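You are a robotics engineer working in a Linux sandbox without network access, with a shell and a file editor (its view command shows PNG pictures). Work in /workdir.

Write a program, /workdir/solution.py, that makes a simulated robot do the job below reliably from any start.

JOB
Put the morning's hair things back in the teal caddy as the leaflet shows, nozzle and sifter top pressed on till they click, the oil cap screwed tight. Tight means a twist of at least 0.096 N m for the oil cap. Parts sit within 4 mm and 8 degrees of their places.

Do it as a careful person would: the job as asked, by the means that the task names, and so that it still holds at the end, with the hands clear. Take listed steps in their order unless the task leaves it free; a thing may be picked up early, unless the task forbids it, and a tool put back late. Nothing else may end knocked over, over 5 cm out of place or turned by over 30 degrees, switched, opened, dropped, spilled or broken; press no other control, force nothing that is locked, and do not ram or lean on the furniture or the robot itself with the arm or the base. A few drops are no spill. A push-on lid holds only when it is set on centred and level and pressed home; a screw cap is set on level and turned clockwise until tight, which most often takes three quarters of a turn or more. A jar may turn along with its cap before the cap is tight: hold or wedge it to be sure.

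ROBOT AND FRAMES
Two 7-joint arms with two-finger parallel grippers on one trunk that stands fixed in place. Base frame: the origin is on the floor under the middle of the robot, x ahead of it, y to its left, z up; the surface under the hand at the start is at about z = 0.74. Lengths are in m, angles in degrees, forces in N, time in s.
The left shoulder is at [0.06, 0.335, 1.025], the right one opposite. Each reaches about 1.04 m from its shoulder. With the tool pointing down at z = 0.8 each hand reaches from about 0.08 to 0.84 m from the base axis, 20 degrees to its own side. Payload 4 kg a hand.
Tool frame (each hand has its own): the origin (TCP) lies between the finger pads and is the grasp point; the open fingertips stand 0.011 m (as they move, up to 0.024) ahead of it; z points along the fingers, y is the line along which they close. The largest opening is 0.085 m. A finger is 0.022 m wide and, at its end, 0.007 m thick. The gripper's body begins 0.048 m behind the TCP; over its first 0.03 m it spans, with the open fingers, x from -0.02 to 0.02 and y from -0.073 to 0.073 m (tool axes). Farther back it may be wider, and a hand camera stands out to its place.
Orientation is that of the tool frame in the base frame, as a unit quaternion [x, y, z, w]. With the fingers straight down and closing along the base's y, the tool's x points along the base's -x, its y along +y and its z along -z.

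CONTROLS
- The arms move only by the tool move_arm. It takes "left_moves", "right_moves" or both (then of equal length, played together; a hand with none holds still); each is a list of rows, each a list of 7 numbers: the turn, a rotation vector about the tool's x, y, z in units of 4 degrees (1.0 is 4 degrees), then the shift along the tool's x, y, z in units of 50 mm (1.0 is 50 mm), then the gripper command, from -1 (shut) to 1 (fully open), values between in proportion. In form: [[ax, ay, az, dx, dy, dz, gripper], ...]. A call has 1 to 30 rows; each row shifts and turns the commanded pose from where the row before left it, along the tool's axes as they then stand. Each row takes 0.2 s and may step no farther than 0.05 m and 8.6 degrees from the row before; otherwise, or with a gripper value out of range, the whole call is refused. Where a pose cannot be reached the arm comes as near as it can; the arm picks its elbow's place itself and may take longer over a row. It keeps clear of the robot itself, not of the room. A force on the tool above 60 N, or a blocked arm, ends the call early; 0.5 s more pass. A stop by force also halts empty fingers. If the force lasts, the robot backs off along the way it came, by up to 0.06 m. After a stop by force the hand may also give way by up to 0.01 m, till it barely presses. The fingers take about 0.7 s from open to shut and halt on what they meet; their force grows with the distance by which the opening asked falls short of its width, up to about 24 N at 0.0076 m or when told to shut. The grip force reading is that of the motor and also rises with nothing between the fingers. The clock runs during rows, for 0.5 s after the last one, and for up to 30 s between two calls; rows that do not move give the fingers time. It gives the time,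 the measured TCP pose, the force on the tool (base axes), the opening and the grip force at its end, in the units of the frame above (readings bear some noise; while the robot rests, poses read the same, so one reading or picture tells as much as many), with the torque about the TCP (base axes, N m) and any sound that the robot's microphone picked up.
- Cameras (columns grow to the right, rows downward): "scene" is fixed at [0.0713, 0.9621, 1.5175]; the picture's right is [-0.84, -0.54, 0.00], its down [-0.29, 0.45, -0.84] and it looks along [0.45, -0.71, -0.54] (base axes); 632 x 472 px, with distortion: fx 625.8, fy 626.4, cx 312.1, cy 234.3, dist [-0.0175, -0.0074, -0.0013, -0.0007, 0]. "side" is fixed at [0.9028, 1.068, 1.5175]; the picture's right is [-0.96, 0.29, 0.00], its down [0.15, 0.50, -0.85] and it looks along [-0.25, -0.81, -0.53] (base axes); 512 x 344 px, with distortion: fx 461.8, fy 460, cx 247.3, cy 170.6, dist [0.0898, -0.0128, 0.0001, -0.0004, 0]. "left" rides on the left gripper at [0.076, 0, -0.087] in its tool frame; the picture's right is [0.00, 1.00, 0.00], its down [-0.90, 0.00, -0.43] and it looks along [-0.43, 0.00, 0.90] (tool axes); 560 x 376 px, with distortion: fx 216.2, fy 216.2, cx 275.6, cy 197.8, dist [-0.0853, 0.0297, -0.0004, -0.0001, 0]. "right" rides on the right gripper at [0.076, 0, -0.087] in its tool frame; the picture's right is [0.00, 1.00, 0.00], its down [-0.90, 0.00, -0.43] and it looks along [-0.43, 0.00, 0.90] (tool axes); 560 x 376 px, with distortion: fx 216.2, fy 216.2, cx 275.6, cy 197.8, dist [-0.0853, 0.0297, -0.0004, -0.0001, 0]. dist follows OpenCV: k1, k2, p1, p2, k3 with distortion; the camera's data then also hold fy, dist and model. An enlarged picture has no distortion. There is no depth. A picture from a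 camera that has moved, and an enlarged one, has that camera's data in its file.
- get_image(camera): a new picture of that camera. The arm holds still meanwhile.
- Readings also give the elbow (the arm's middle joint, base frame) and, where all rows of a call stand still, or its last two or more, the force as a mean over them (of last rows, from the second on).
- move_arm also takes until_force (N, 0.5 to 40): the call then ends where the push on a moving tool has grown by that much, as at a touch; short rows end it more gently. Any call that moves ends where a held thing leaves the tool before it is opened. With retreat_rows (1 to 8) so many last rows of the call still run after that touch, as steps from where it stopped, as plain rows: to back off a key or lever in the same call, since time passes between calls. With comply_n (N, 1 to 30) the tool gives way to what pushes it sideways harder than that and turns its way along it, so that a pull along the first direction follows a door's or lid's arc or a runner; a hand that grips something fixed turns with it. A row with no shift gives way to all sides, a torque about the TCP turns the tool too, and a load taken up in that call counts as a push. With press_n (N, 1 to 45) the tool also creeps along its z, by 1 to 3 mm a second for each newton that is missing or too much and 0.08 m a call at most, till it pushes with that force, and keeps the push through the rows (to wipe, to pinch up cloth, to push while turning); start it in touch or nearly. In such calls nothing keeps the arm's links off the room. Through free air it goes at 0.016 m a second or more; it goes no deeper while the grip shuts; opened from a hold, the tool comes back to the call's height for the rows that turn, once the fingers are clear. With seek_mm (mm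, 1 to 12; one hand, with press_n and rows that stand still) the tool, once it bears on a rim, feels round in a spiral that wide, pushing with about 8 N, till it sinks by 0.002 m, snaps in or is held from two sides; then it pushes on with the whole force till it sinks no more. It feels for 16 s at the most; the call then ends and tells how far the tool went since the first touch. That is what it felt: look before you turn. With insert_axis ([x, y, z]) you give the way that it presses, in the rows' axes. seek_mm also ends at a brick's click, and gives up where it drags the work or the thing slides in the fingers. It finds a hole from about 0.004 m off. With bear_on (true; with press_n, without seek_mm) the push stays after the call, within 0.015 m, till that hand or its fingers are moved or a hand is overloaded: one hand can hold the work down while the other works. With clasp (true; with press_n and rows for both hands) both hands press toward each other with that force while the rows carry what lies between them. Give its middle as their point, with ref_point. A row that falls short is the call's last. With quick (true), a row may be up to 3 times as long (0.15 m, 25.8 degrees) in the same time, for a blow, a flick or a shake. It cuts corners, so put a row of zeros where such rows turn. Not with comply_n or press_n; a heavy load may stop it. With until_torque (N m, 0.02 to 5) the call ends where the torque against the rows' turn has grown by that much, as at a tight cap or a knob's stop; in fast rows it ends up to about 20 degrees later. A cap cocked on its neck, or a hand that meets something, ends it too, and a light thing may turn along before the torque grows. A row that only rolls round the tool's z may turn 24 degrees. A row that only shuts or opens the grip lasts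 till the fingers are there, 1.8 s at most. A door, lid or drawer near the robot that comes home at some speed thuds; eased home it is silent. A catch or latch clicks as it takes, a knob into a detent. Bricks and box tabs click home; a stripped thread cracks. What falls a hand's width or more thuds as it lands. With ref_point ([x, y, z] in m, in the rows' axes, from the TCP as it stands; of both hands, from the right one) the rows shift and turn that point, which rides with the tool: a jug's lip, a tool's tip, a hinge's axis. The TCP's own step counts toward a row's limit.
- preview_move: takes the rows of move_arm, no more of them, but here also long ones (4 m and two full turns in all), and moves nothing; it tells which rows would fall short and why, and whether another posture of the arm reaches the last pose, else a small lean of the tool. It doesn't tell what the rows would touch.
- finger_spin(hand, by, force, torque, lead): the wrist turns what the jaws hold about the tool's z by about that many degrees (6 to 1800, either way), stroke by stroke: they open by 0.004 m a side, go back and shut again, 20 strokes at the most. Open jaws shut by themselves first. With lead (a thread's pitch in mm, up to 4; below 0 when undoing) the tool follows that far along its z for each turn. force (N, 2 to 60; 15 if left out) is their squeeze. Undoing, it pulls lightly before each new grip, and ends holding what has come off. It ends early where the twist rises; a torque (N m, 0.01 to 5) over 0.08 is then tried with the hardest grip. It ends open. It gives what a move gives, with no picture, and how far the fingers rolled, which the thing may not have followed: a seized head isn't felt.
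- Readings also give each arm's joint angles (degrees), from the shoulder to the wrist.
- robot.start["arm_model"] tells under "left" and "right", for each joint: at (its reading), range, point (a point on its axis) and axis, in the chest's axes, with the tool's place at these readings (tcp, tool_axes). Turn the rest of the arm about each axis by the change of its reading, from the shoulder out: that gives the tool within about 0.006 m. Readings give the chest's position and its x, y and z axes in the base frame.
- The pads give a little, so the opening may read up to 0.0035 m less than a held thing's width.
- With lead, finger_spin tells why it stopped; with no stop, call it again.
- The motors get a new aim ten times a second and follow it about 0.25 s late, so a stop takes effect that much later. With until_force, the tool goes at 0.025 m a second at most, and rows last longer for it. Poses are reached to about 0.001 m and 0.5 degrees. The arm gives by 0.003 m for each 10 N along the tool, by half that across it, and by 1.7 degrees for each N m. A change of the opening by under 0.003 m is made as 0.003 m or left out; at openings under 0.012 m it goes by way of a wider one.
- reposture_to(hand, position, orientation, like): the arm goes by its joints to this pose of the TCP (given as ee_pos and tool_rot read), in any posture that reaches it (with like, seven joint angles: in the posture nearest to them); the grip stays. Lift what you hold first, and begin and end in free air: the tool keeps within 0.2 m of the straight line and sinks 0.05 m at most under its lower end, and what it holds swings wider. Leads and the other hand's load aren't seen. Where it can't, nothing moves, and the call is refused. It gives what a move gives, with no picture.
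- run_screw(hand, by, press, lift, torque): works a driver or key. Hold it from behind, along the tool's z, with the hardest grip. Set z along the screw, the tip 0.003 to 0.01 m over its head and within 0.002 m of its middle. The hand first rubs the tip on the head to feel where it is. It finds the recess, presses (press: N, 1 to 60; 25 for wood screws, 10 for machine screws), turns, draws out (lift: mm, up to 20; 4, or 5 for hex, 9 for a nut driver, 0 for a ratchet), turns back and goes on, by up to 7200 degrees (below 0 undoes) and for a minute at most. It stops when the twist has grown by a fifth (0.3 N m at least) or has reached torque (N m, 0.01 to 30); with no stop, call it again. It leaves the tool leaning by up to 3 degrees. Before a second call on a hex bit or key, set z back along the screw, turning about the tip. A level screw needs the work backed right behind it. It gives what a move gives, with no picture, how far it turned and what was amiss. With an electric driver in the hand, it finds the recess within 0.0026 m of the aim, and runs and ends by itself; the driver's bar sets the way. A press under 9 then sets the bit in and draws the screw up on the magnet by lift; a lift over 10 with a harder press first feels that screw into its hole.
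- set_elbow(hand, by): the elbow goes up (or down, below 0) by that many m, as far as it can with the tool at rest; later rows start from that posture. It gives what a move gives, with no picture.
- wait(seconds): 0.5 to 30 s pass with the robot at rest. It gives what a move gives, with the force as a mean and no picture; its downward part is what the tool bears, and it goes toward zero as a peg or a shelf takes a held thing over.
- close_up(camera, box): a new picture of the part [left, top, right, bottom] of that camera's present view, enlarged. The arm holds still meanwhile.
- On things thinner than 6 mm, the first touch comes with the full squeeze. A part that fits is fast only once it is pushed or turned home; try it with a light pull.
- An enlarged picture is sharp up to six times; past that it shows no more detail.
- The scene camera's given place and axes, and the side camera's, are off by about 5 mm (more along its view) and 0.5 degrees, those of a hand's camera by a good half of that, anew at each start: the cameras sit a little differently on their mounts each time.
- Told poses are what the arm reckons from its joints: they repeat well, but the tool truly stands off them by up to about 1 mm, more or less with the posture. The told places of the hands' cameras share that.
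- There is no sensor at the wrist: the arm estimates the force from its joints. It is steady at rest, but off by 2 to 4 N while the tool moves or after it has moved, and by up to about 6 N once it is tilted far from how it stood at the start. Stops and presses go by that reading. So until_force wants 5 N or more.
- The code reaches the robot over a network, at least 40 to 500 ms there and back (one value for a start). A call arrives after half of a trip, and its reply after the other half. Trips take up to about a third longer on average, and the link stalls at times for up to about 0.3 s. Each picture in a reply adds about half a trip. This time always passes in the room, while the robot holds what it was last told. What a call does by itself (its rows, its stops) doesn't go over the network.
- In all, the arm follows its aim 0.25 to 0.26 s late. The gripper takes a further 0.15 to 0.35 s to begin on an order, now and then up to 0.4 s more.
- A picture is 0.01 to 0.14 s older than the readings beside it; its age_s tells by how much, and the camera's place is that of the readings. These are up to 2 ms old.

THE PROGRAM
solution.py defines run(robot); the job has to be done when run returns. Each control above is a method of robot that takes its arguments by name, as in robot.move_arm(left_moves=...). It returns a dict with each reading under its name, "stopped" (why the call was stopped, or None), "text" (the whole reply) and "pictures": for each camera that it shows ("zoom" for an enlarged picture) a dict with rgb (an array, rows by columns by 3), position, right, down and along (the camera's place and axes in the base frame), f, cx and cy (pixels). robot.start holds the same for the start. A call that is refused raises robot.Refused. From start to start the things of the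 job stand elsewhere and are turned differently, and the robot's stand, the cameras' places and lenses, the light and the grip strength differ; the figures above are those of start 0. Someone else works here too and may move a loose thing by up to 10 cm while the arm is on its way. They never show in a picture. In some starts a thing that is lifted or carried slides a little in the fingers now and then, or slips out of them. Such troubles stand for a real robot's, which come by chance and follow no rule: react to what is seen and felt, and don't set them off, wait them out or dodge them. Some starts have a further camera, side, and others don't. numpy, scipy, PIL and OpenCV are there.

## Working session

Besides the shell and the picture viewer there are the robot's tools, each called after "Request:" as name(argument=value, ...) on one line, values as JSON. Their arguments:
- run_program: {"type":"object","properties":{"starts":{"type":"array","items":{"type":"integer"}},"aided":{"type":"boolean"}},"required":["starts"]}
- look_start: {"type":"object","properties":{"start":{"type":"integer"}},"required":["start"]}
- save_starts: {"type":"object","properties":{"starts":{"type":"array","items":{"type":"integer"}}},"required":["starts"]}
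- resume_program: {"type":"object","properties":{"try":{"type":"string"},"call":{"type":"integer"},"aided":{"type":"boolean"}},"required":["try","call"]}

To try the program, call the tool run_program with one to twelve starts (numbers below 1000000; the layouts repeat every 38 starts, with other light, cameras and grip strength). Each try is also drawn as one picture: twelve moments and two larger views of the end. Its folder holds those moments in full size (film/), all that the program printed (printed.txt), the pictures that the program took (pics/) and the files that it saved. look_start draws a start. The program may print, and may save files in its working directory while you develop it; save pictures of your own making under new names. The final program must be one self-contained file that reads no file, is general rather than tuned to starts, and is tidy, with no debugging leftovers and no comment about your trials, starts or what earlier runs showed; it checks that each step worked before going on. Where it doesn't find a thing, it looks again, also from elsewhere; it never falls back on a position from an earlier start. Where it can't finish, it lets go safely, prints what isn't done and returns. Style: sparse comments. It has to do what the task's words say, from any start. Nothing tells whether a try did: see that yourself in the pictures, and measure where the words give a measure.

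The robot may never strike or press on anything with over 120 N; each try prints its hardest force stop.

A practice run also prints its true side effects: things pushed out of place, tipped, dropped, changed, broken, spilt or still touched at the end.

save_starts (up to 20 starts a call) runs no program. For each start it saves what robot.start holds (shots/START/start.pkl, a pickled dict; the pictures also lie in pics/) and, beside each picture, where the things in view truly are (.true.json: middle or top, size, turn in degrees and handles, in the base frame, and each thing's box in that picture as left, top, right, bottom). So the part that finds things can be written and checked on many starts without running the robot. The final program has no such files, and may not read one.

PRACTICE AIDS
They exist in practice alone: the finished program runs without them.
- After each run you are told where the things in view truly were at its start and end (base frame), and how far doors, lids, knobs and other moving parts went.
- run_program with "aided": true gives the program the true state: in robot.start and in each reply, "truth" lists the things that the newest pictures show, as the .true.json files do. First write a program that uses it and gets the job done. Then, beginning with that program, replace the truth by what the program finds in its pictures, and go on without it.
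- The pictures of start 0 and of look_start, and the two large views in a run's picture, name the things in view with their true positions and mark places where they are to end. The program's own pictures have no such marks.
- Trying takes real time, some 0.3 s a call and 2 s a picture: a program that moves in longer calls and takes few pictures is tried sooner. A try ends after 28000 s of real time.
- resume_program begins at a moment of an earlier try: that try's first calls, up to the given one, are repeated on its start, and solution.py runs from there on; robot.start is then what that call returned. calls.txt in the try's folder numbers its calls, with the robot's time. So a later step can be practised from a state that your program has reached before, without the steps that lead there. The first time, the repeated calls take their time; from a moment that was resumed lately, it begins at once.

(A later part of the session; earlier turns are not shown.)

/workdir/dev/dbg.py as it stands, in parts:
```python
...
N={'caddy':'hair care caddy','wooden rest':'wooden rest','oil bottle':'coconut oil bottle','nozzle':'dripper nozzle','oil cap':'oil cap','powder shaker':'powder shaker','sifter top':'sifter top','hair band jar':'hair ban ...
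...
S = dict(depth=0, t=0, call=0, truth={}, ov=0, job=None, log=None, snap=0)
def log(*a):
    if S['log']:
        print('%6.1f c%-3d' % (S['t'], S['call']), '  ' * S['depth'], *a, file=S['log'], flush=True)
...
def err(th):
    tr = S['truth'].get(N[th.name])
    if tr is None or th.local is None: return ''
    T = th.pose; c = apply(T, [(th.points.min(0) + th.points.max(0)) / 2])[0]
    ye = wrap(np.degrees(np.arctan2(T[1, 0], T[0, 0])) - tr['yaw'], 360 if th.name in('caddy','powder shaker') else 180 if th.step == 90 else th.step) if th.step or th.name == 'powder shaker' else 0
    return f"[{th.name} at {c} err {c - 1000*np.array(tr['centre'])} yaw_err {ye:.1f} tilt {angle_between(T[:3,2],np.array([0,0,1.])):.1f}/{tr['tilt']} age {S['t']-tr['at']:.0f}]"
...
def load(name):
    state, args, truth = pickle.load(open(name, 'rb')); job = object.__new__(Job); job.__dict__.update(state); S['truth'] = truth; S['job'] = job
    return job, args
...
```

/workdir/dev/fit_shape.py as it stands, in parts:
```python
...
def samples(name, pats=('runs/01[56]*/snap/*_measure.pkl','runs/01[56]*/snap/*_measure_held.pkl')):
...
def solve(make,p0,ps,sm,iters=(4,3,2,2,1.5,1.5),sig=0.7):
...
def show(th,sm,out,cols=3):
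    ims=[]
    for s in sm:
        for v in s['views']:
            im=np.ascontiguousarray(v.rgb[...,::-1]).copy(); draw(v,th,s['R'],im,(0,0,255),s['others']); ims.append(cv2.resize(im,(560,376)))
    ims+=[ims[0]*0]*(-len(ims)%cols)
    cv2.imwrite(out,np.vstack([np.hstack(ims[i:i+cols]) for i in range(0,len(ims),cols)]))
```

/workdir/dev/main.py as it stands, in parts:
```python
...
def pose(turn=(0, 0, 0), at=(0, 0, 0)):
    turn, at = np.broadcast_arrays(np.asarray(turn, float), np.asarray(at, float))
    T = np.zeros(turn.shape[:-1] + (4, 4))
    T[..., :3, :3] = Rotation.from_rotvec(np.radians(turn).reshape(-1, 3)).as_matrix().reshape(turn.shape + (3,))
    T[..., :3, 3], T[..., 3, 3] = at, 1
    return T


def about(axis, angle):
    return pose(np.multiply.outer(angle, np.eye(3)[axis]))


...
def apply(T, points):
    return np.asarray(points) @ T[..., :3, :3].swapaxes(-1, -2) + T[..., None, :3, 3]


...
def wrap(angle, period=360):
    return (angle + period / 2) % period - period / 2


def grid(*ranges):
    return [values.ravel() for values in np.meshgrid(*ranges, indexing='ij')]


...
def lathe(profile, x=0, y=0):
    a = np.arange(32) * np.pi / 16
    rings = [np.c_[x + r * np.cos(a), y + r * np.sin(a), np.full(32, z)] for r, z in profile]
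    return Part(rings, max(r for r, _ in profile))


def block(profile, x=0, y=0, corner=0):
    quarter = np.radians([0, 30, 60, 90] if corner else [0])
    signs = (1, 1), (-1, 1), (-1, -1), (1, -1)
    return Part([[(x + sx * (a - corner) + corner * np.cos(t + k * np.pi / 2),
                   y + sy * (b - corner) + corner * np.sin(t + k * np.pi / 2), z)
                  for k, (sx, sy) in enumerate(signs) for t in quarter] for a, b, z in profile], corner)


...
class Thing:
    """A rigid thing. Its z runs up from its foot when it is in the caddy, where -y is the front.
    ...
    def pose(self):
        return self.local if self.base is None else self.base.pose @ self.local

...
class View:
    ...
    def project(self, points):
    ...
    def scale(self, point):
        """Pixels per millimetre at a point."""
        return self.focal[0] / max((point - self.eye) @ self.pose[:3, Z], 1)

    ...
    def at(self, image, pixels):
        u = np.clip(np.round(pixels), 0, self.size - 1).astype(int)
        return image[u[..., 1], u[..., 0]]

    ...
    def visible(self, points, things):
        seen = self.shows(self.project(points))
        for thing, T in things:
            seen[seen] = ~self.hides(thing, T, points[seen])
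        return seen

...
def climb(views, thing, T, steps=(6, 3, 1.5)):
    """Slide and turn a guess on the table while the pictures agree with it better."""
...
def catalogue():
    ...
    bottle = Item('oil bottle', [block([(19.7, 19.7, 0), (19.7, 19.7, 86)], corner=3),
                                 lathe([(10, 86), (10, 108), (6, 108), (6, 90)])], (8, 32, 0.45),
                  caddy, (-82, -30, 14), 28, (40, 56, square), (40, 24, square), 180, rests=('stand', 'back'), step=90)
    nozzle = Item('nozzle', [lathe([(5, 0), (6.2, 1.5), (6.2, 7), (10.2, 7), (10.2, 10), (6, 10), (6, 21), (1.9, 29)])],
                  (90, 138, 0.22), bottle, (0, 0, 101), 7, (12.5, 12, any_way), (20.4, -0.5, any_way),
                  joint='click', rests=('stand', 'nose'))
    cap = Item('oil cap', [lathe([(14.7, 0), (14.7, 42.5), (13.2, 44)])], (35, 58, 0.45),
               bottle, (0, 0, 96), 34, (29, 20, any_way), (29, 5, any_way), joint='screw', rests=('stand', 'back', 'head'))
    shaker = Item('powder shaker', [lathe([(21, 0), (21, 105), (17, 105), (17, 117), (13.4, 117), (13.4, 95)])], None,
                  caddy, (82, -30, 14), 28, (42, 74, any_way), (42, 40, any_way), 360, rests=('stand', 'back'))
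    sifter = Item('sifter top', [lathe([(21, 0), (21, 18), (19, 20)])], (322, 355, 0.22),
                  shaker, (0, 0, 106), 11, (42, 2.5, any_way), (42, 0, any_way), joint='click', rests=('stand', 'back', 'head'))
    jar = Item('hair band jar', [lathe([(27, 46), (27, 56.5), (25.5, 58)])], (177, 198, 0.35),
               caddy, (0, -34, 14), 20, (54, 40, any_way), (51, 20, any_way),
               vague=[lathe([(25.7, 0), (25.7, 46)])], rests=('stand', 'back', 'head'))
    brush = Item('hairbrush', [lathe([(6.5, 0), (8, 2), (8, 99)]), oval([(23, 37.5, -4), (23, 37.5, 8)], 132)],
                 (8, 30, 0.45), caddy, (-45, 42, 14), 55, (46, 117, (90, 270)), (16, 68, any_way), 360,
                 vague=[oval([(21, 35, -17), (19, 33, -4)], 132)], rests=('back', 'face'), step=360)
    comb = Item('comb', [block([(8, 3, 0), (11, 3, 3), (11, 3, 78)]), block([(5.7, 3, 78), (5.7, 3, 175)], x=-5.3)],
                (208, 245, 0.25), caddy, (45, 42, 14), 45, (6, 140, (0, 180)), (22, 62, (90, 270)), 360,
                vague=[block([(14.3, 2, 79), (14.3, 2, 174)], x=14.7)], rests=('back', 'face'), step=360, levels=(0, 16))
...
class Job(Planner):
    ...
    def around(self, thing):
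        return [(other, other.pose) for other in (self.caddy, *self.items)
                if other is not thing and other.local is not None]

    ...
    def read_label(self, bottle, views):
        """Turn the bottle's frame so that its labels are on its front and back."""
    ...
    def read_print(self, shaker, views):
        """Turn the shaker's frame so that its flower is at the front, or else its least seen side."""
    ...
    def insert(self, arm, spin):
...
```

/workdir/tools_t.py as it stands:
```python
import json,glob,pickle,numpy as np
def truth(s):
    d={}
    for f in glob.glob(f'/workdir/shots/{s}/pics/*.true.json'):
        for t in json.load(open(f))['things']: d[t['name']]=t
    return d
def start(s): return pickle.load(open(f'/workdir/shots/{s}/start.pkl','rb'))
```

View /tmp/m2.png

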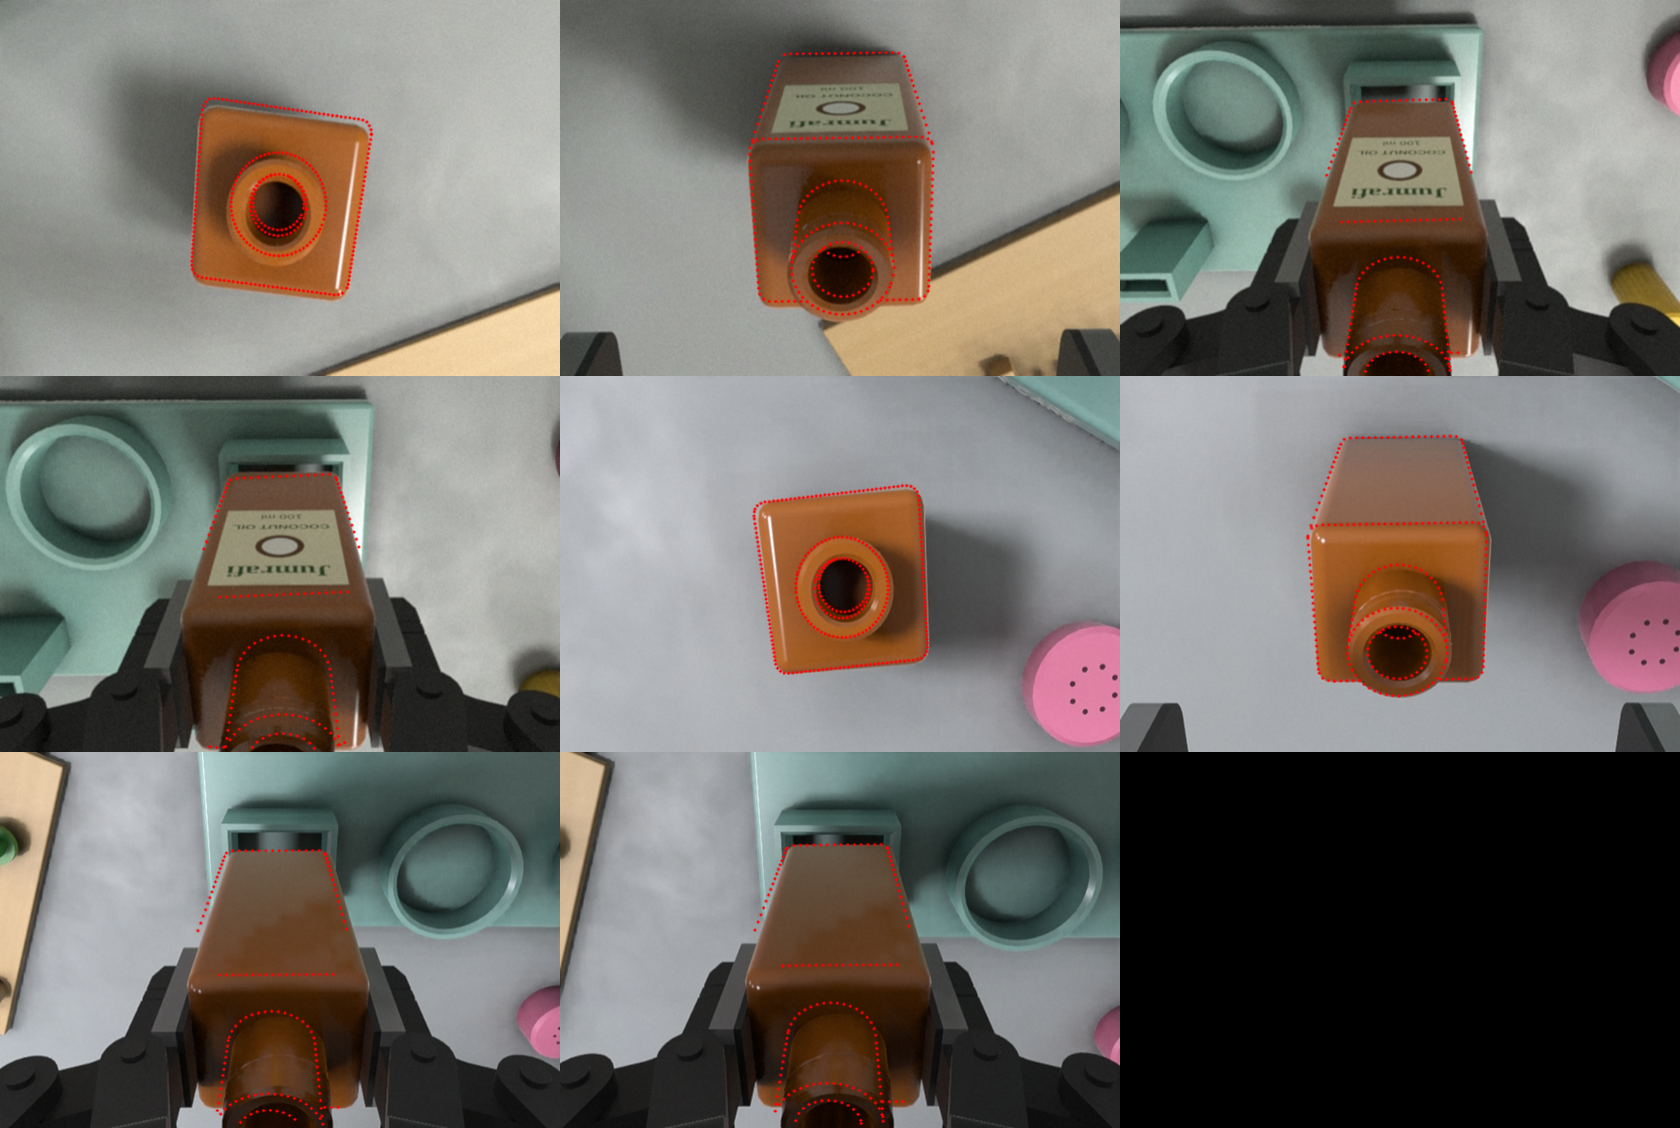

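```bash
cd /workdir && cat > /tmp/b.py <<'EOF'
import sys; sys.path.insert(0,'/workdir/dev')
from fit_shape import *
sm=samples('oil bottle')
def rounded(half, height, radius):
    t=np.radians([0,30,60,90]); inset=radius*(1-np.sin(t)); rise=radius*(1-np.cos(t))
    return block([(half-i,half-i,z) for i,z in [*zip(inset,rise),*zip(inset[::-1],height-rise[::-1])]],corner=radius)
def make(p):
    a,c,h,r,ch,ri,ci=p
    return Thing('b',[rounded(a,h,c),lathe([(r,h),(r,108-ch),(r-ch,108),(ri+ci,108),(ri,108-ci),(ri,90)])],None)
th=solve(make,[20,3,86,10.2,0.8,6,1],[.3,1,2,.5,.5,1,.5],sm,(4,3,2,2,1.5,1.5,1.5,1.5))
show(th,sm[-6:],'/tmp/m2.png')
EOF
python /tmp/b.py
```

```text
[19.91, 2.96, 86.07, 10.2, 0.77, 6.01, 0.97]
[19.85, 2.92, 86.1, 10.21, 0.76, 6.02, 0.95]
[19.83, 2.88, 86.11, 10.21, 0.76, 6.02, 0.94]
[19.81, 2.85, 86.12, 10.22, 0.76, 6.02, 0.93]
[19.8, 2.83, 86.14, 10.22, 0.76, 6.02, 0.93]
[19.8, 2.82, 86.15, 10.23, 0.77, 6.02, 0.92]
[19.8, 2.83, 86.16, 10.24, 0.77, 6.02, 0.92]
[19.8, 2.84, 86.18, 10.24, 0.78, 6.02, 0.92]
015_start31/snap/005_measure.pkl [-0.2  0.8  0.3  0.6  0.  -0.1] [0.72, 0.57]
015_start31/snap/009_measure_held.pkl [-0.3 -0.3 -0.3 -0.2  0.2  0. ] [0.63]
015_start31/snap/011_measure_held.pkl [ 0.1  0.5 -0.6  0.5 -0.4  0.1] [0.49]
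016_start0/snap/005_measure.pkl [-0.3 -0.1 -0.1  0.   0.2 -0.1] [0.48, 0.43]
016_start0/snap/009_measure_held.pkl [-0.1 -0.6  0.2 -0.5  0.   1.8] [0.56]
016_start0/snap/011_measure_held.pkl [-0.2 -0.3 -0.6 -0.9  0.2  0.2] [0.55]
016_start1/snap/005_measure.pkl [ 0.5 -0.7 -0.2 -0.4 -0.4 -0.3] [0.6, 0.55]
016_start1/snap/009_measure_held.pkl [-0.3 -0.   0.  -0.4 -0.3 -0.5] [0.75]
016_start1/snap/011_measure_held.pkl [ 0.2  0.   0.2 -0.2 -0.6  2.1] [0.66]
016_start2/snap/005_measure.pkl [-0.4  0.1 -0.1  0.1  0.3 -1.8] [0.35, 0.4]
016_start2/snap/009_measure_held.pkl [-0.  -0.6 -0.4 -0.4 -0.1  0.9] [0.64]
016_start2/snap/011_measure_held.pkl [-0.4  0.1 -0.2  0.1  0.4  1.1] [0.54]
016_start4/snap/005_measure.pkl [-1.   0.3  0.2  0.1  0.8  1.9] [0.33, 0.47]
016_start4/snap/009_measure_held.pkl [-0.5 -0.1  0.2 -0.1  0.5  0.1] [0.46]
016_start4/snap/011_measure_held.pkl [-0.4 -0.3 -0.5 -0.6  0.7  0.3] [0.46]
```

View /tmp/m2.png

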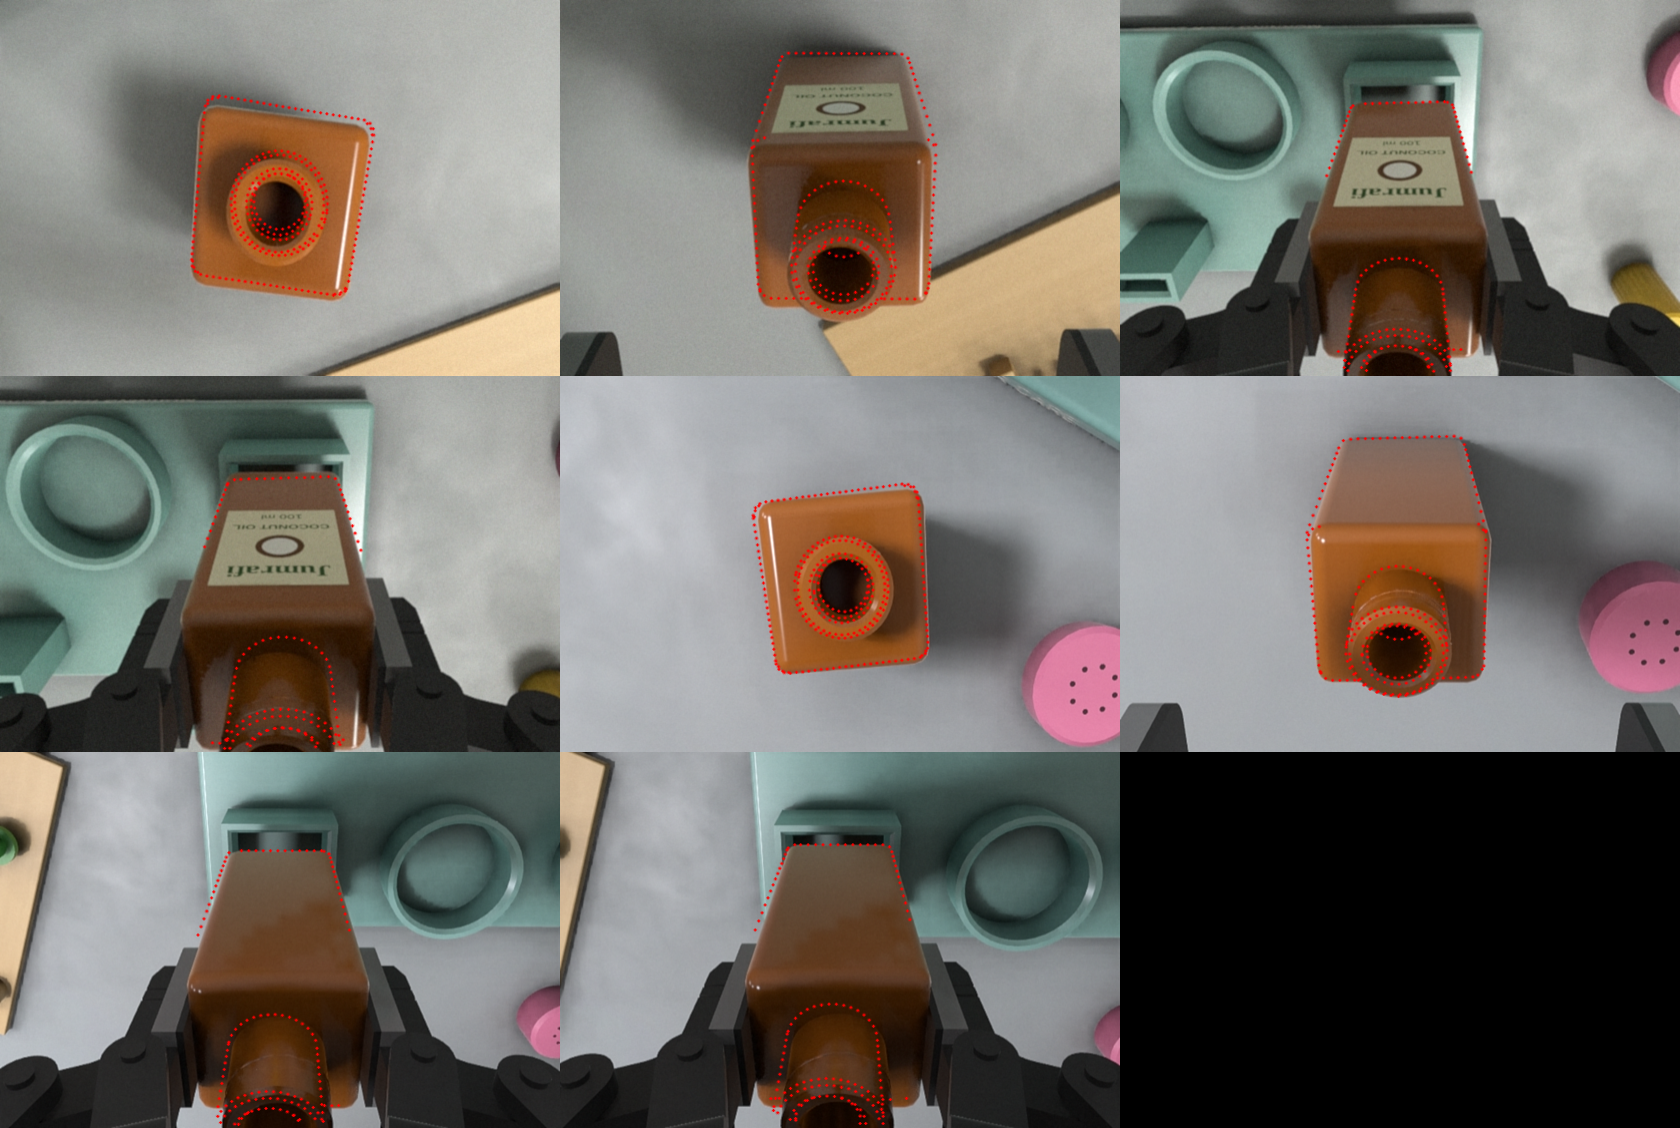

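```bash
cd /workdir && cat > /tmp/b.py <<'EOF'
import sys; sys.path.insert(0,'/workdir/dev')
from fit_shape import *
import io,contextlib
def go(name,make,p,ps,skip=()):
    sm=[s for s in samples(name) if not any(k in s['f'] for k in skip)]
    b=io.StringIO()
    with contextlib.redirect_stdout(b): th=solve(make,p,ps,sm)
    L=b.getvalue().split('\n'); print(name,p,'->',L[5]); print('   ',' '.join(l[l.rindex('['):] for l in L[6:-1]))
    return th,sm
go('oil cap',lambda p:Thing('b',[lathe([(p[0],p[3]),(p[0],p[1]),(p[2],44)])],None),[14.7,42.5,13.2,0],[.5,1,1,1])
th,sm=go('nozzle',lambda p:Thing('b',[lathe([(5,0),(p[0],1.5),(p[0],p[1]),(p[2],p[1]),(p[2],p[3]),(p[4],p[3]),(p[4],p[5]),(p[6],29)])],None),[6.2,7,10.2,10,6,21,1.9],[.5]*7,['start2'])
show(th,sm[-6:],'/tmp/m2.png')
go('powder shaker',lambda p:Thing('b',[lathe([(p[0],p[4]),(p[0],p[1]),(p[2],p[1]),(p[2],117),(p[3],117),(p[3],95)])],None),[21,105,17,13.4,0],[.5,1,.5,.5,1])
go('sifter top',lambda p:Thing('b',[lathe([(p[0],p[3]),(p[0],p[1]),(p[2],20)])],None),[21,18,19,0],[.5,1,1,1])
go('hair band jar',lambda p:Thing('b',[lathe([(p[0],p[3]),(p[0],p[1]),(p[2],58)])],None,vague=[lathe([(25.7, 0), (25.7, 46)])]),[27,56.5,25.5,46],[.5,1,1,1])
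go('comb',lambda p:Thing('b',[block([(p[0],p[1],0),(p[2],p[1],3),(p[2],p[1],p[3])]),block([(p[4],p[1],p[3]),(p[4],p[1],175)],x=p[5])],None,vague=[block([(14.3, 2, 79), (14.3, 2, 174)], x=14.7)]),[8,3,11,78,5.7,-5.3],[2,.3,.5,2,1,1])
EOF
python /tmp/b.py
```

```text
oil cap [14.7, 42.5, 13.2, 0] -> [14.65, 42.29, 13.1, -0.32]
    [0.98, 0.68] [0.5] [0.5] [0.95, 0.98] [0.74] [0.97] [0.91, 0.76] [0.95] [0.91] [0.26, 0.41] [0.84] [0.52]
nozzle [6.2, 7, 10.2, 10, 6, 21, 1.9] -> [6.34, 6.88, 10.05, 10.26, 6.02, 21.11, 1.95]
    [0.65, 0.69] [0.9] [0.67] [0.43, 0.55] [0.58] [0.56] [0.6, 0.49] [0.98] [0.98] [0.82, 0.67] [0.97] [0.74]
powder shaker [21, 105, 17, 13.4, 0] -> [21.05, 105.84, 17.06, 13.36, 1.54]
    [0.47] [0.84, 0.8] [0.82] [0.85] [0.71] [0.67, 0.66] [0.71, 0.76] [0.72, 0.72] [0.8, 0.72] [0.73] [0.67] [0.71] [0.65, 0.63] [0.34, 0.35] [0.28] [0.47] [0.19] [0.3, 0.26] [0.59] [0.59] [0.65] [0.68, 0.44] [0.27] [0.7]
sifter top [21, 18, 19, 0] -> [21.05, 17.92, 19.05, -0.29]
    [0.88, 0.91] [0.96] [0.97] [0.87, 0.94] [0.8] [0.83] [0.9, 0.93] [0.87] [0.53]
hair band jar [27, 56.5, 25.5, 46] -> [26.84, 56.2, 25.64, 45.09]
    [0.92, 0.96] [0.53] [0.96] [0.32, 0.41] [0.95] [0.98] [0.41, 0.39] [0.99] [0.98]
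comb [8, 3, 11, 78, 5.7, -5.3] -> [7.84, 3.12, 11.09, 78.66, 5.9, -5.14]
    [0.95, 0.89] [0.94, 0.95] [0.97, 0.94] [0.85] [0.74] [0.72]
```

```bash
cd /workdir && cat dev/t_spot.py | head -30; cat > /tmp/c.py <<'EOF'
import sys; sys.path.insert(0,'/workdir/dev')
from dbg import *
import glob,json,types
def feats(view,b,others):
    out=[]
    x,z=grid(np.arange(-12,13,2),np.arange(8,72,2.))
    for q in range(4):
        T=b.pose@about(Z,90*q)
        pts=apply(T,np.c_[x,np.full(len(x),-20),z])
        facing=-T[:3,Y]@(view.eye-pts[0])/norm(view.eye-pts[0])
        seen=view.visible(pts,[(b,T),*others])
        ins,below=seen&(z>37),seen&(z<29)
        if facing<0.15 or ins.sum()<40 or below.sum()<20: continue
        r,g,bl=np.log(view.at(view.rgb,view.project(pts))/view.camera.white+15).T
        f=2*g-r-bl
        out.append((q%2==0,facing,view.scale(b.centre),np.median(f[ins]),np.median(f[below]),np.median(g[ins])-np.median(g[below])))
    return out
rows=[]
for f in sorted(glob.glob('runs/01[56]*/snap/*read_label.pkl')):
    job,(b,views)=load(f)
    for t in (job.caddy,*job.items):
        if not hasattr(t,'solid'): t.solid=np.ones(len(t.faces),bool)
    ye=wrap(np.degrees(np.arctan2(b.pose[1,0],b.pose[0,0]))-S['truth'][N[b.name]]['yaw'],180)
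    if abs(ye)>45: b.pose=b.pose@about(Z,90)
    for v in views+list(job.first.values()):
        for r in feats(v,b,job.around(b)): rows.append(r); 
        if v in views: print(f[5:16],np.round(feats(v,b,job.around(b)),2).tolist())
for s in range(38):
    st=pickle.load(open(f'shots/{s}/start.pkl','rb')); job=Job(types.SimpleNamespace(start=st))
    tr={}
    for j in glob.glob(f'shots/{s}/pics/*.true.json'):
        t=json.load(open(j)); t=t if isinstance(t,list) else t.get('things',t)
        tr.update({x['name']:x for x in t})
    b=job.items[0]
    if N[b.name] not in tr: continue
    t=tr[N[b.name]]; T=pose((0,0,t['yaw']),1000*np.array(t['centre'])-[0,0,54])
    for v in job.first.values():
        b.pose=climb([v],b,T,(3,1.5))[1]; b.pose=pose((0,0,t['yaw']),b.pose[:3,3])
        rows+=feats(v,b,[])
R=np.array(rows,float)
for lab in 1,0:
  for lo,hi in (0.15,0.3),(0.3,0.5),(0.5,1):
    m=(R[:,0]==lab)&(R[:,1]>lo)&(R[:,1]<=hi)
    print(lab,lo,m.sum(),*[np.percentile(x,[0,5,50,95,100]).round(2).tolist() for x in (R[m,3],R[m,3]-R[m,4],R[m,5])])
EOF
python /tmp/c.py
```

```text
import sys,time; sys.path[:0]=['/workdir/dev','/workdir']
from main import *
from tools_t import *
N={'caddy':'hair care caddy','wooden rest':'wooden rest','oil bottle':'coconut oil bottle','nozzle':'dripper nozzle','oil cap':'oil cap','powder shaker':'powder shaker','sifter top':'sifter top','hair band jar':'hair band jar','hairbrush':'small hairbrush','comb':'wide-tooth comb'}
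class R: pass
def views_of(s):
    r=R(); r.start=start(s); arms=[Arm(r,h) for h in('left','right')]
    sp=[a.spheres() for a in arms]; sp=(np.vstack([x[0] for x in sp]),np.hstack([x[1] for x in sp]))
    return {k:View(p,Camera(),sp) for k,p in r.start['pictures'].items()}
if __name__=='__main__':
  for s in map(int,sys.argv[1:]):
    V=views_of(s); t=truth(s); caddy,rest,items=catalogue(); t0=time.time(); o=[]
    for th in [caddy,rest]+items:
        sc,T=spot(list(V.values()),th); tr=t.get(N[th.name])
        if T is None or tr is None: o.append('  %-12s'%('--' if T is None else '?%.2f'%sc)); continue
        c=apply(T,[(th.points.min(0)+th.points.max(0))/2])[0]; e=norm(c[:2]-np.array(tr['centre'][:2])*1000)
        ye=wrap(np.degrees(np.arctan2(T[1,0],T[0,0]))-tr['yaw'],th.step) if th.step else 0
        bad=e>14 or abs(ye)>14 or abs(angle_between(T[:3,2],np.array([0,0,1.]))-tr['tilt'])>20
        o.append('%s%.2f %3.0f %3.0f '%('*' if bad else ' ',sc,e,ye))
    print('%2d'%s,''.join(o),'%.1fs'%(time.time()-t0),flush=True)
015_start31 []
015_start31 [[0.0, 0.23, 3.6, -0.07, -0.1, 0.01]]
016_start0/ []
016_start0/ []
016_start1/ []
016_start1/ [[0.0, 0.23, 3.61, -0.09, -0.11, 0.01]]
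016_start2/ []
016_start2/ [[1.0, 0.21, 3.87, 0.15, -0.06, 0.53]]
016_start4/ []
016_start4/ [[0.0, 0.23, 3.75, -0.1, -0.08, -0.03]]
1 0.15 36 [-0.05, -0.02, 0.05, 0.1, 0.15] [-0.06, -0.01, 0.12, 0.17, 0.21] [-0.53, -0.07, 0.46, 0.61, 0.66]
1 0.3 44 [-0.03, 0.02, 0.07, 0.1, 0.14] [-0.02, 0.06, 0.13, 0.18, 0.19] [-0.47, 0.19, 0.74, 0.85, 0.9]
1 0.5 51 [-0.04, 0.06, 0.09, 0.14, 0.14] [-0.03, 0.01, 0.07, 0.19, 0.21] [-0.36, 0.7, 0.87, 0.94, 0.99]
0 0.15 23 [-0.1, -0.1, -0.08, -0.03, 0.1] [-0.04, -0.01, 0.0, 0.03, 0.18] [-0.03, 0.01, 0.12, 0.3, 0.37]
0 0.3 46 [-0.11, -0.1, -0.06, 0.02, 0.06] [-0.06, -0.05, 0.02, 0.05, 0.11] [-0.28, 0.04, 0.1, 0.26, 0.29]
0 0.5 54 [-0.07, -0.05, 0.06, 0.14, 0.24] [-0.11, -0.04, 0.04, 0.1, 0.17] [-0.51, 0.04, 0.12, 0.24, 0.27]
```

```bash
cd /workdir && cat > /tmp/d.py <<'EOF'
import sys; sys.path.insert(0,'/workdir/dev')
from dbg import *
import glob
ims=[]
for f in sorted(glob.glob('runs/01[56]*/snap/*read_print.pkl')):
    job,(b,views)=load(f)
    if len(views)>5: continue
    for t in (job.caddy,*job.items):
        if not hasattr(t,'solid'): t.solid=np.ones(len(t.faces),bool)
    tr=S['truth'][N[b.name]]
    T0=b.pose; job.read_print(b,views); print(f[5:],len(views),b.facing_known,err(b))
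    v=views[-1]
    T=pose((0,0,tr['yaw']),T0[:3,3])
    a,z=np.meshgrid(np.arange(-100,100,.7),np.arange(100,15,-.26))
    pts=apply(T,np.c_[21*np.sin(np.radians(a.ravel())),-21*np.cos(np.radians(a.ravel())),z.ravel()])
    im=cv2.remap(v.rgb[...,::-1].copy(),np.float32(v.project(pts).reshape(*a.shape,2)),None,cv2.INTER_LINEAR)
    im[::4,im.shape[1]//2]=(255,0,0); ims.append(im)
    e=apply(inv(T),[v.eye])[0]; print('    eye az',np.degrees(np.arctan2(e[0],-e[1])).round(),'el',np.degrees(np.arctan2(e[2]-57,norm(e[:2]))).round())
ims+=[ims[0]*0]*(-len(ims)%4)
cv2.imwrite('/tmp/m.png',np.vstack([np.hstack(ims[i:i+4]) for i in range(0,len(ims),4)]))
EOF
python /tmp/d.py
```

```text
015_start31/snap/040_read_print.pkl 1 True [powder shaker at [603.8 -28.1 800.1] err [-0.2 -0.1  2.1] yaw_err -0.6 tilt 0.2/0 age -218]
    eye az 1.0 el 52.0
016_start0/snap/041_read_print.pkl 1 False [powder shaker at [ 600.5 -153.9  797.4] err [-0.5  1.1 -0.6] yaw_err -4.2 tilt 0.2/0 age -288]
    eye az -48.0 el 49.0
016_start0/snap/044_read_print.pkl 2 False [powder shaker at [ 600.8 -154.5  798.4] err [-0.2  0.5  0.4] yaw_err 1.6 tilt 0.3/0 age -291]
    eye az -28.0 el 41.0
016_start0/snap/047_read_print.pkl 3 False [powder shaker at [ 600.8 -154.6  798.7] err [-0.2  0.4  0.7] yaw_err 1.9 tilt 0.4/0 age -294]
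    eye az -17.0 el 50.0
016_start0/snap/050_read_print.pkl 4 False [powder shaker at [ 600.6 -154.6  798.6] err [-0.4  0.4  0.6] yaw_err 2.3 tilt 0.4/0 age -297]
    eye az -28.0 el 41.0
016_start0/snap/061_read_print.pkl 1 False [powder shaker at [460.1  90.4 798.2] err [ 0.1 -0.6  0.2] yaw_err -0.0 tilt 0.1/0 age -332]
    eye az 179.0 el 51.0
016_start0/snap/064_read_print.pkl 2 True [powder shaker at [459.8  90.5 798.5] err [-0.2 -0.5  0.5] yaw_err 3.3 tilt 0.0/0 age -338]
    eye az -11.0 el 42.0
016_start1/snap/045_read_print.pkl 3 False [powder shaker at [652.  -36.  798.5] err [-18.  -11.    0.5] yaw_err -6.9 tilt 0.0/0 age -258]
    eye az -60.0 el 40.0
016_start1/snap/048_read_print.pkl 3 True [powder shaker at [668.5 -25.5 798.5] err [-1.5 -0.5  0.5] yaw_err 1.9 tilt 0.0/0 age -272]
    eye az -59.0 el 41.0
016_start1/snap/051_read_print.pkl 1 True [powder shaker at [669.5 -26.9 799. ] err [-0.5 -1.9  1. ] yaw_err 1.2 tilt 0.0/0 age -275]
    eye az -14.0 el 52.0
016_start4/snap/040_read_print.pkl 1 True [powder shaker at [777.7  23.5 798.6] err [-0.3 -0.5  0.6] yaw_err -0.6 tilt 0.1/0 age -314]
    eye az -10.0 el 51.0
```

View /tmp/m.png

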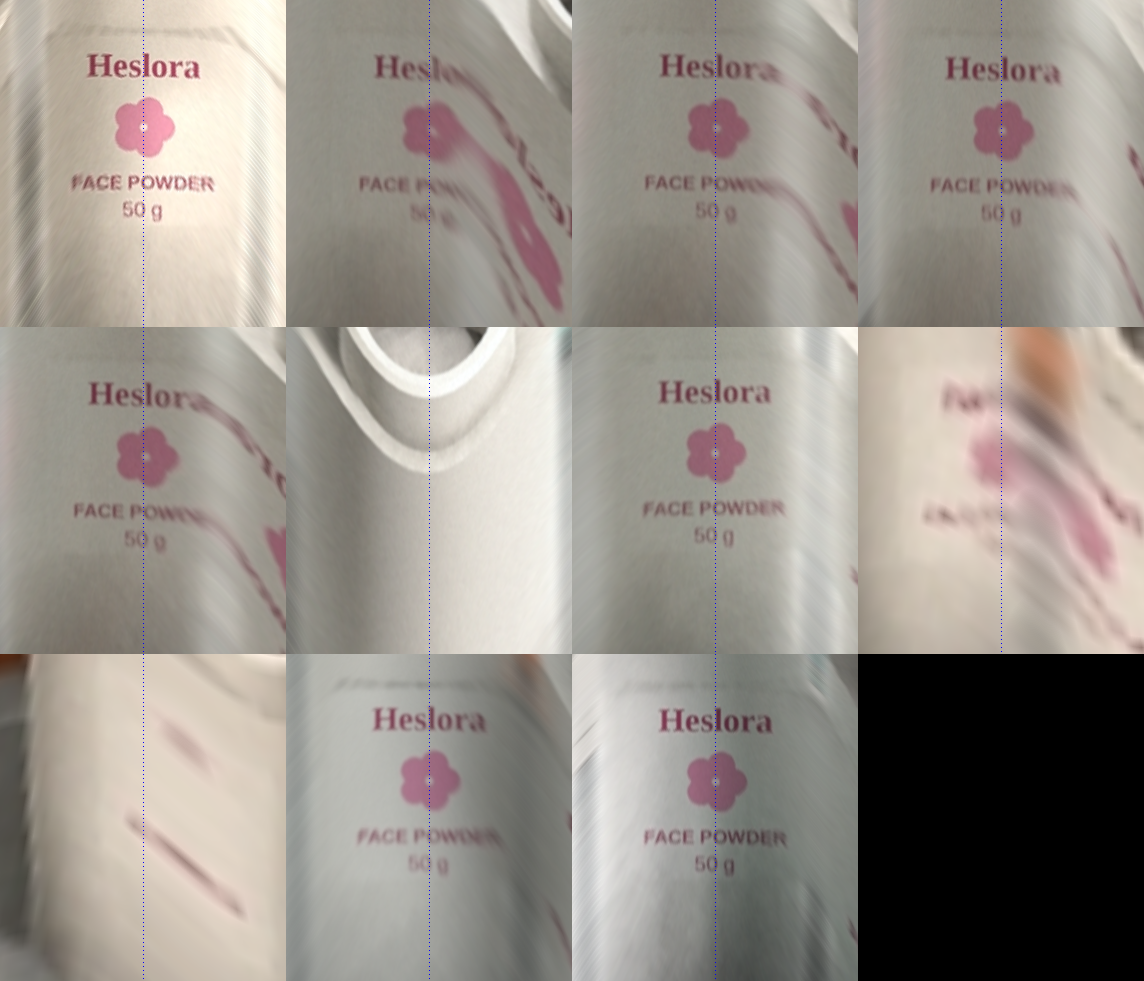

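```bash
cd /workdir && grep -h -o -E "STOP.*|\bthe commanded pose[^|]*" runs/01[56]*/log.txt | sed -E 's/[0-9.]+/N/g' | cut -c1-330 | sort | uniq -c | sort -rn | head -20; grep -h -E "out of reach|short" runs/016_start0/log.txt | head -5 | cut -c1-600; python - <<'EOF'
import sys; sys.path[:0]=['/workdir/dev','/workdir']
from tools_t import *
import collections
c=collections.defaultdict(lambda:collections.defaultdict(list))
for s in range(38):
    for n,x in truth(s).items(): c[n][(x['tilt'],round(x['centre'][2],3))].append(s)
for n in c:
    if 'roller' not in n: print(n,{k:(v if len(v)<12 else len(v)) for k,v in c[n].items()})
EOF
grep -h -E "is not where|notice" runs/016_start*/log.txt | grep -v "= notice" | grep raised; grep -h -B1 -A1 "moved" runs/016_start*/printed.txt | head
```

```text
     15 STOP stopped in row N (left hand): the force on the tool changed by as much as was asked; the commanded pose now lies on the row's line, as far along as the tool got left joints allow a turn about the tool's z of: [N, -N]|stopped in row N (left hand): the force on the tool changed by as much as was asked; the commanded pose now 
      7 STOP stopped in row N (left hand): the torque grew by the amount asked; the commanded pose is now the measured one left joints allow a turn about the tool's z of: [N, -N]|stopped in row N (left hand): the torque grew by the amount asked; the commanded pose is now the measured one
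      1 STOP stopped in row N (left hand): the held thing left the tool; the commanded pose is now the measured one left joints allow a turn about the tool's z of: [N, -N]|stopped in row N (left hand): the held thing left the tool; the commanded pose is now the measured one
      1 STOP stopped in row N (left hand): the force on the tool changed by as much as was asked; the commanded pose now lies on the row's line, as far along as the tool got left joints allow a turn about the tool's z of: [N, -N]|heard: snap|stopped in row N (left hand): the force on the tool changed by as much as was asked; the command
      1 STOP stopped in row N (left hand): it sank and bears again, or is held from two sides; the commanded pose is now the measured one left joints allow a turn about the tool's z of: [N, -N]|the left tool went since the first touch: [N, N, -N]|stopped in row N (left hand): it sank and bears again, or is held from two sides; the comma
      1 STOP stopped in row N (left hand): it sank and bears again, or is held from two sides; the commanded pose is now the measured one left joints allow a turn about the tool's z of: [N, -N]|the left tool went since the first touch: [N, -N, -N]|heard: snap|stopped in row N (left hand): it sank and bears again, or is held from two sid
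      1 STOP stopped in row N (left hand): it sank and bears again, or is held from two sides; the commanded pose is now the measured one left joints allow a turn about the tool's z of: [N, -N]|the left tool went since the first touch: [-N, N, -N]|stopped in row N (left hand): it sank and bears again, or is held from two sides; the comm
      1 STOP stopped in row N (left hand): it sank and bears again, or is held from two sides; the commanded pose is now the measured one left joints allow a turn about the tool's z of: [N, -N]|the left tool went since the first touch: [-N, N, -N]|heard: snap|stopped in row N (left hand): it sank and bears again, or is held from two sid
      1 STOP stopped in row N (left hand): it sank and bears again, or is held from two sides; the commanded pose is now the measured one left joints allow a turn about the tool's z of: [N, -N]|the left tool went since the first touch: [-N, -N, -N]|heard: snap|stopped in row N (left hand): it sank and bears again, or is held from two si
   6.7 c2            > set_elbow hand=right by=0.15 -> [ 471.7 -270.5 1092.4] o=85.3 F=[ 0.6 -2.3  0.6] Tz=-0.21 q=[-10  16 -24  81   7  85 166]  right hand out of reach, approached as far as the arm can: row 1
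 343.8 c196              > move_arm right_moves=15 -> [ 476.8  -10.7 1058. ] o=85.3 F=[ 1.2 -2.7  0.4] Tz=-0.23 q=[ 23  52 -27  32   4 118 -43]  right hand out of reach, approached as far as the arm can: row 5 (row 5: joint 6 at its end (1 is at the shoulder); short by 0.011 m and 1.0 degrees)|right joints allow a turn about the tool's z of: [140.0, -220.0]
 387.3 c230              raised Trouble the sifter top is not where it was thought to be
 387.3 c230            raised Trouble the sifter top is not where it was thought to be
 387.3 c230          raised Trouble the sifter top is not where it was thought to be
 387.3 c230        raised Trouble the sifter top is not where it was thought to be
 104.0 c65               raised Trouble the nozzle is not where it was thought to be
 104.0 c65             raised Trouble the nozzle is not where it was thought to be
 104.0 c65           raised Trouble the nozzle is not where it was thought to be
 104.0 c65         raised Trouble the nozzle is not where it was thought to be
 116.3 c77               raised Trouble the nozzle is not where it was thought to be
 116.3 c77             raised Trouble the nozzle is not where it was thought to be
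 116.3 c77           raised Trouble the nozzle is not where it was thought to be
 116.3 c77         raised Trouble the nozzle is not where it was thought to be
 266.3 c163                raised Trouble the powder shaker is not where it was thought to be
 266.3 c163              raised Trouble the powder shaker is not where it was thought to be
 266.3 c163            raised Trouble the powder shaker is not where it was thought to be
 266.3 c163          raised Trouble the powder shaker is not where it was thought to be
 266.3 c163        raised Trouble the powder shaker is not where it was thought to beTraceback (most recent call last):
  File "<stdin>", line 6, in <module>
KeyError: 'tilt'
```

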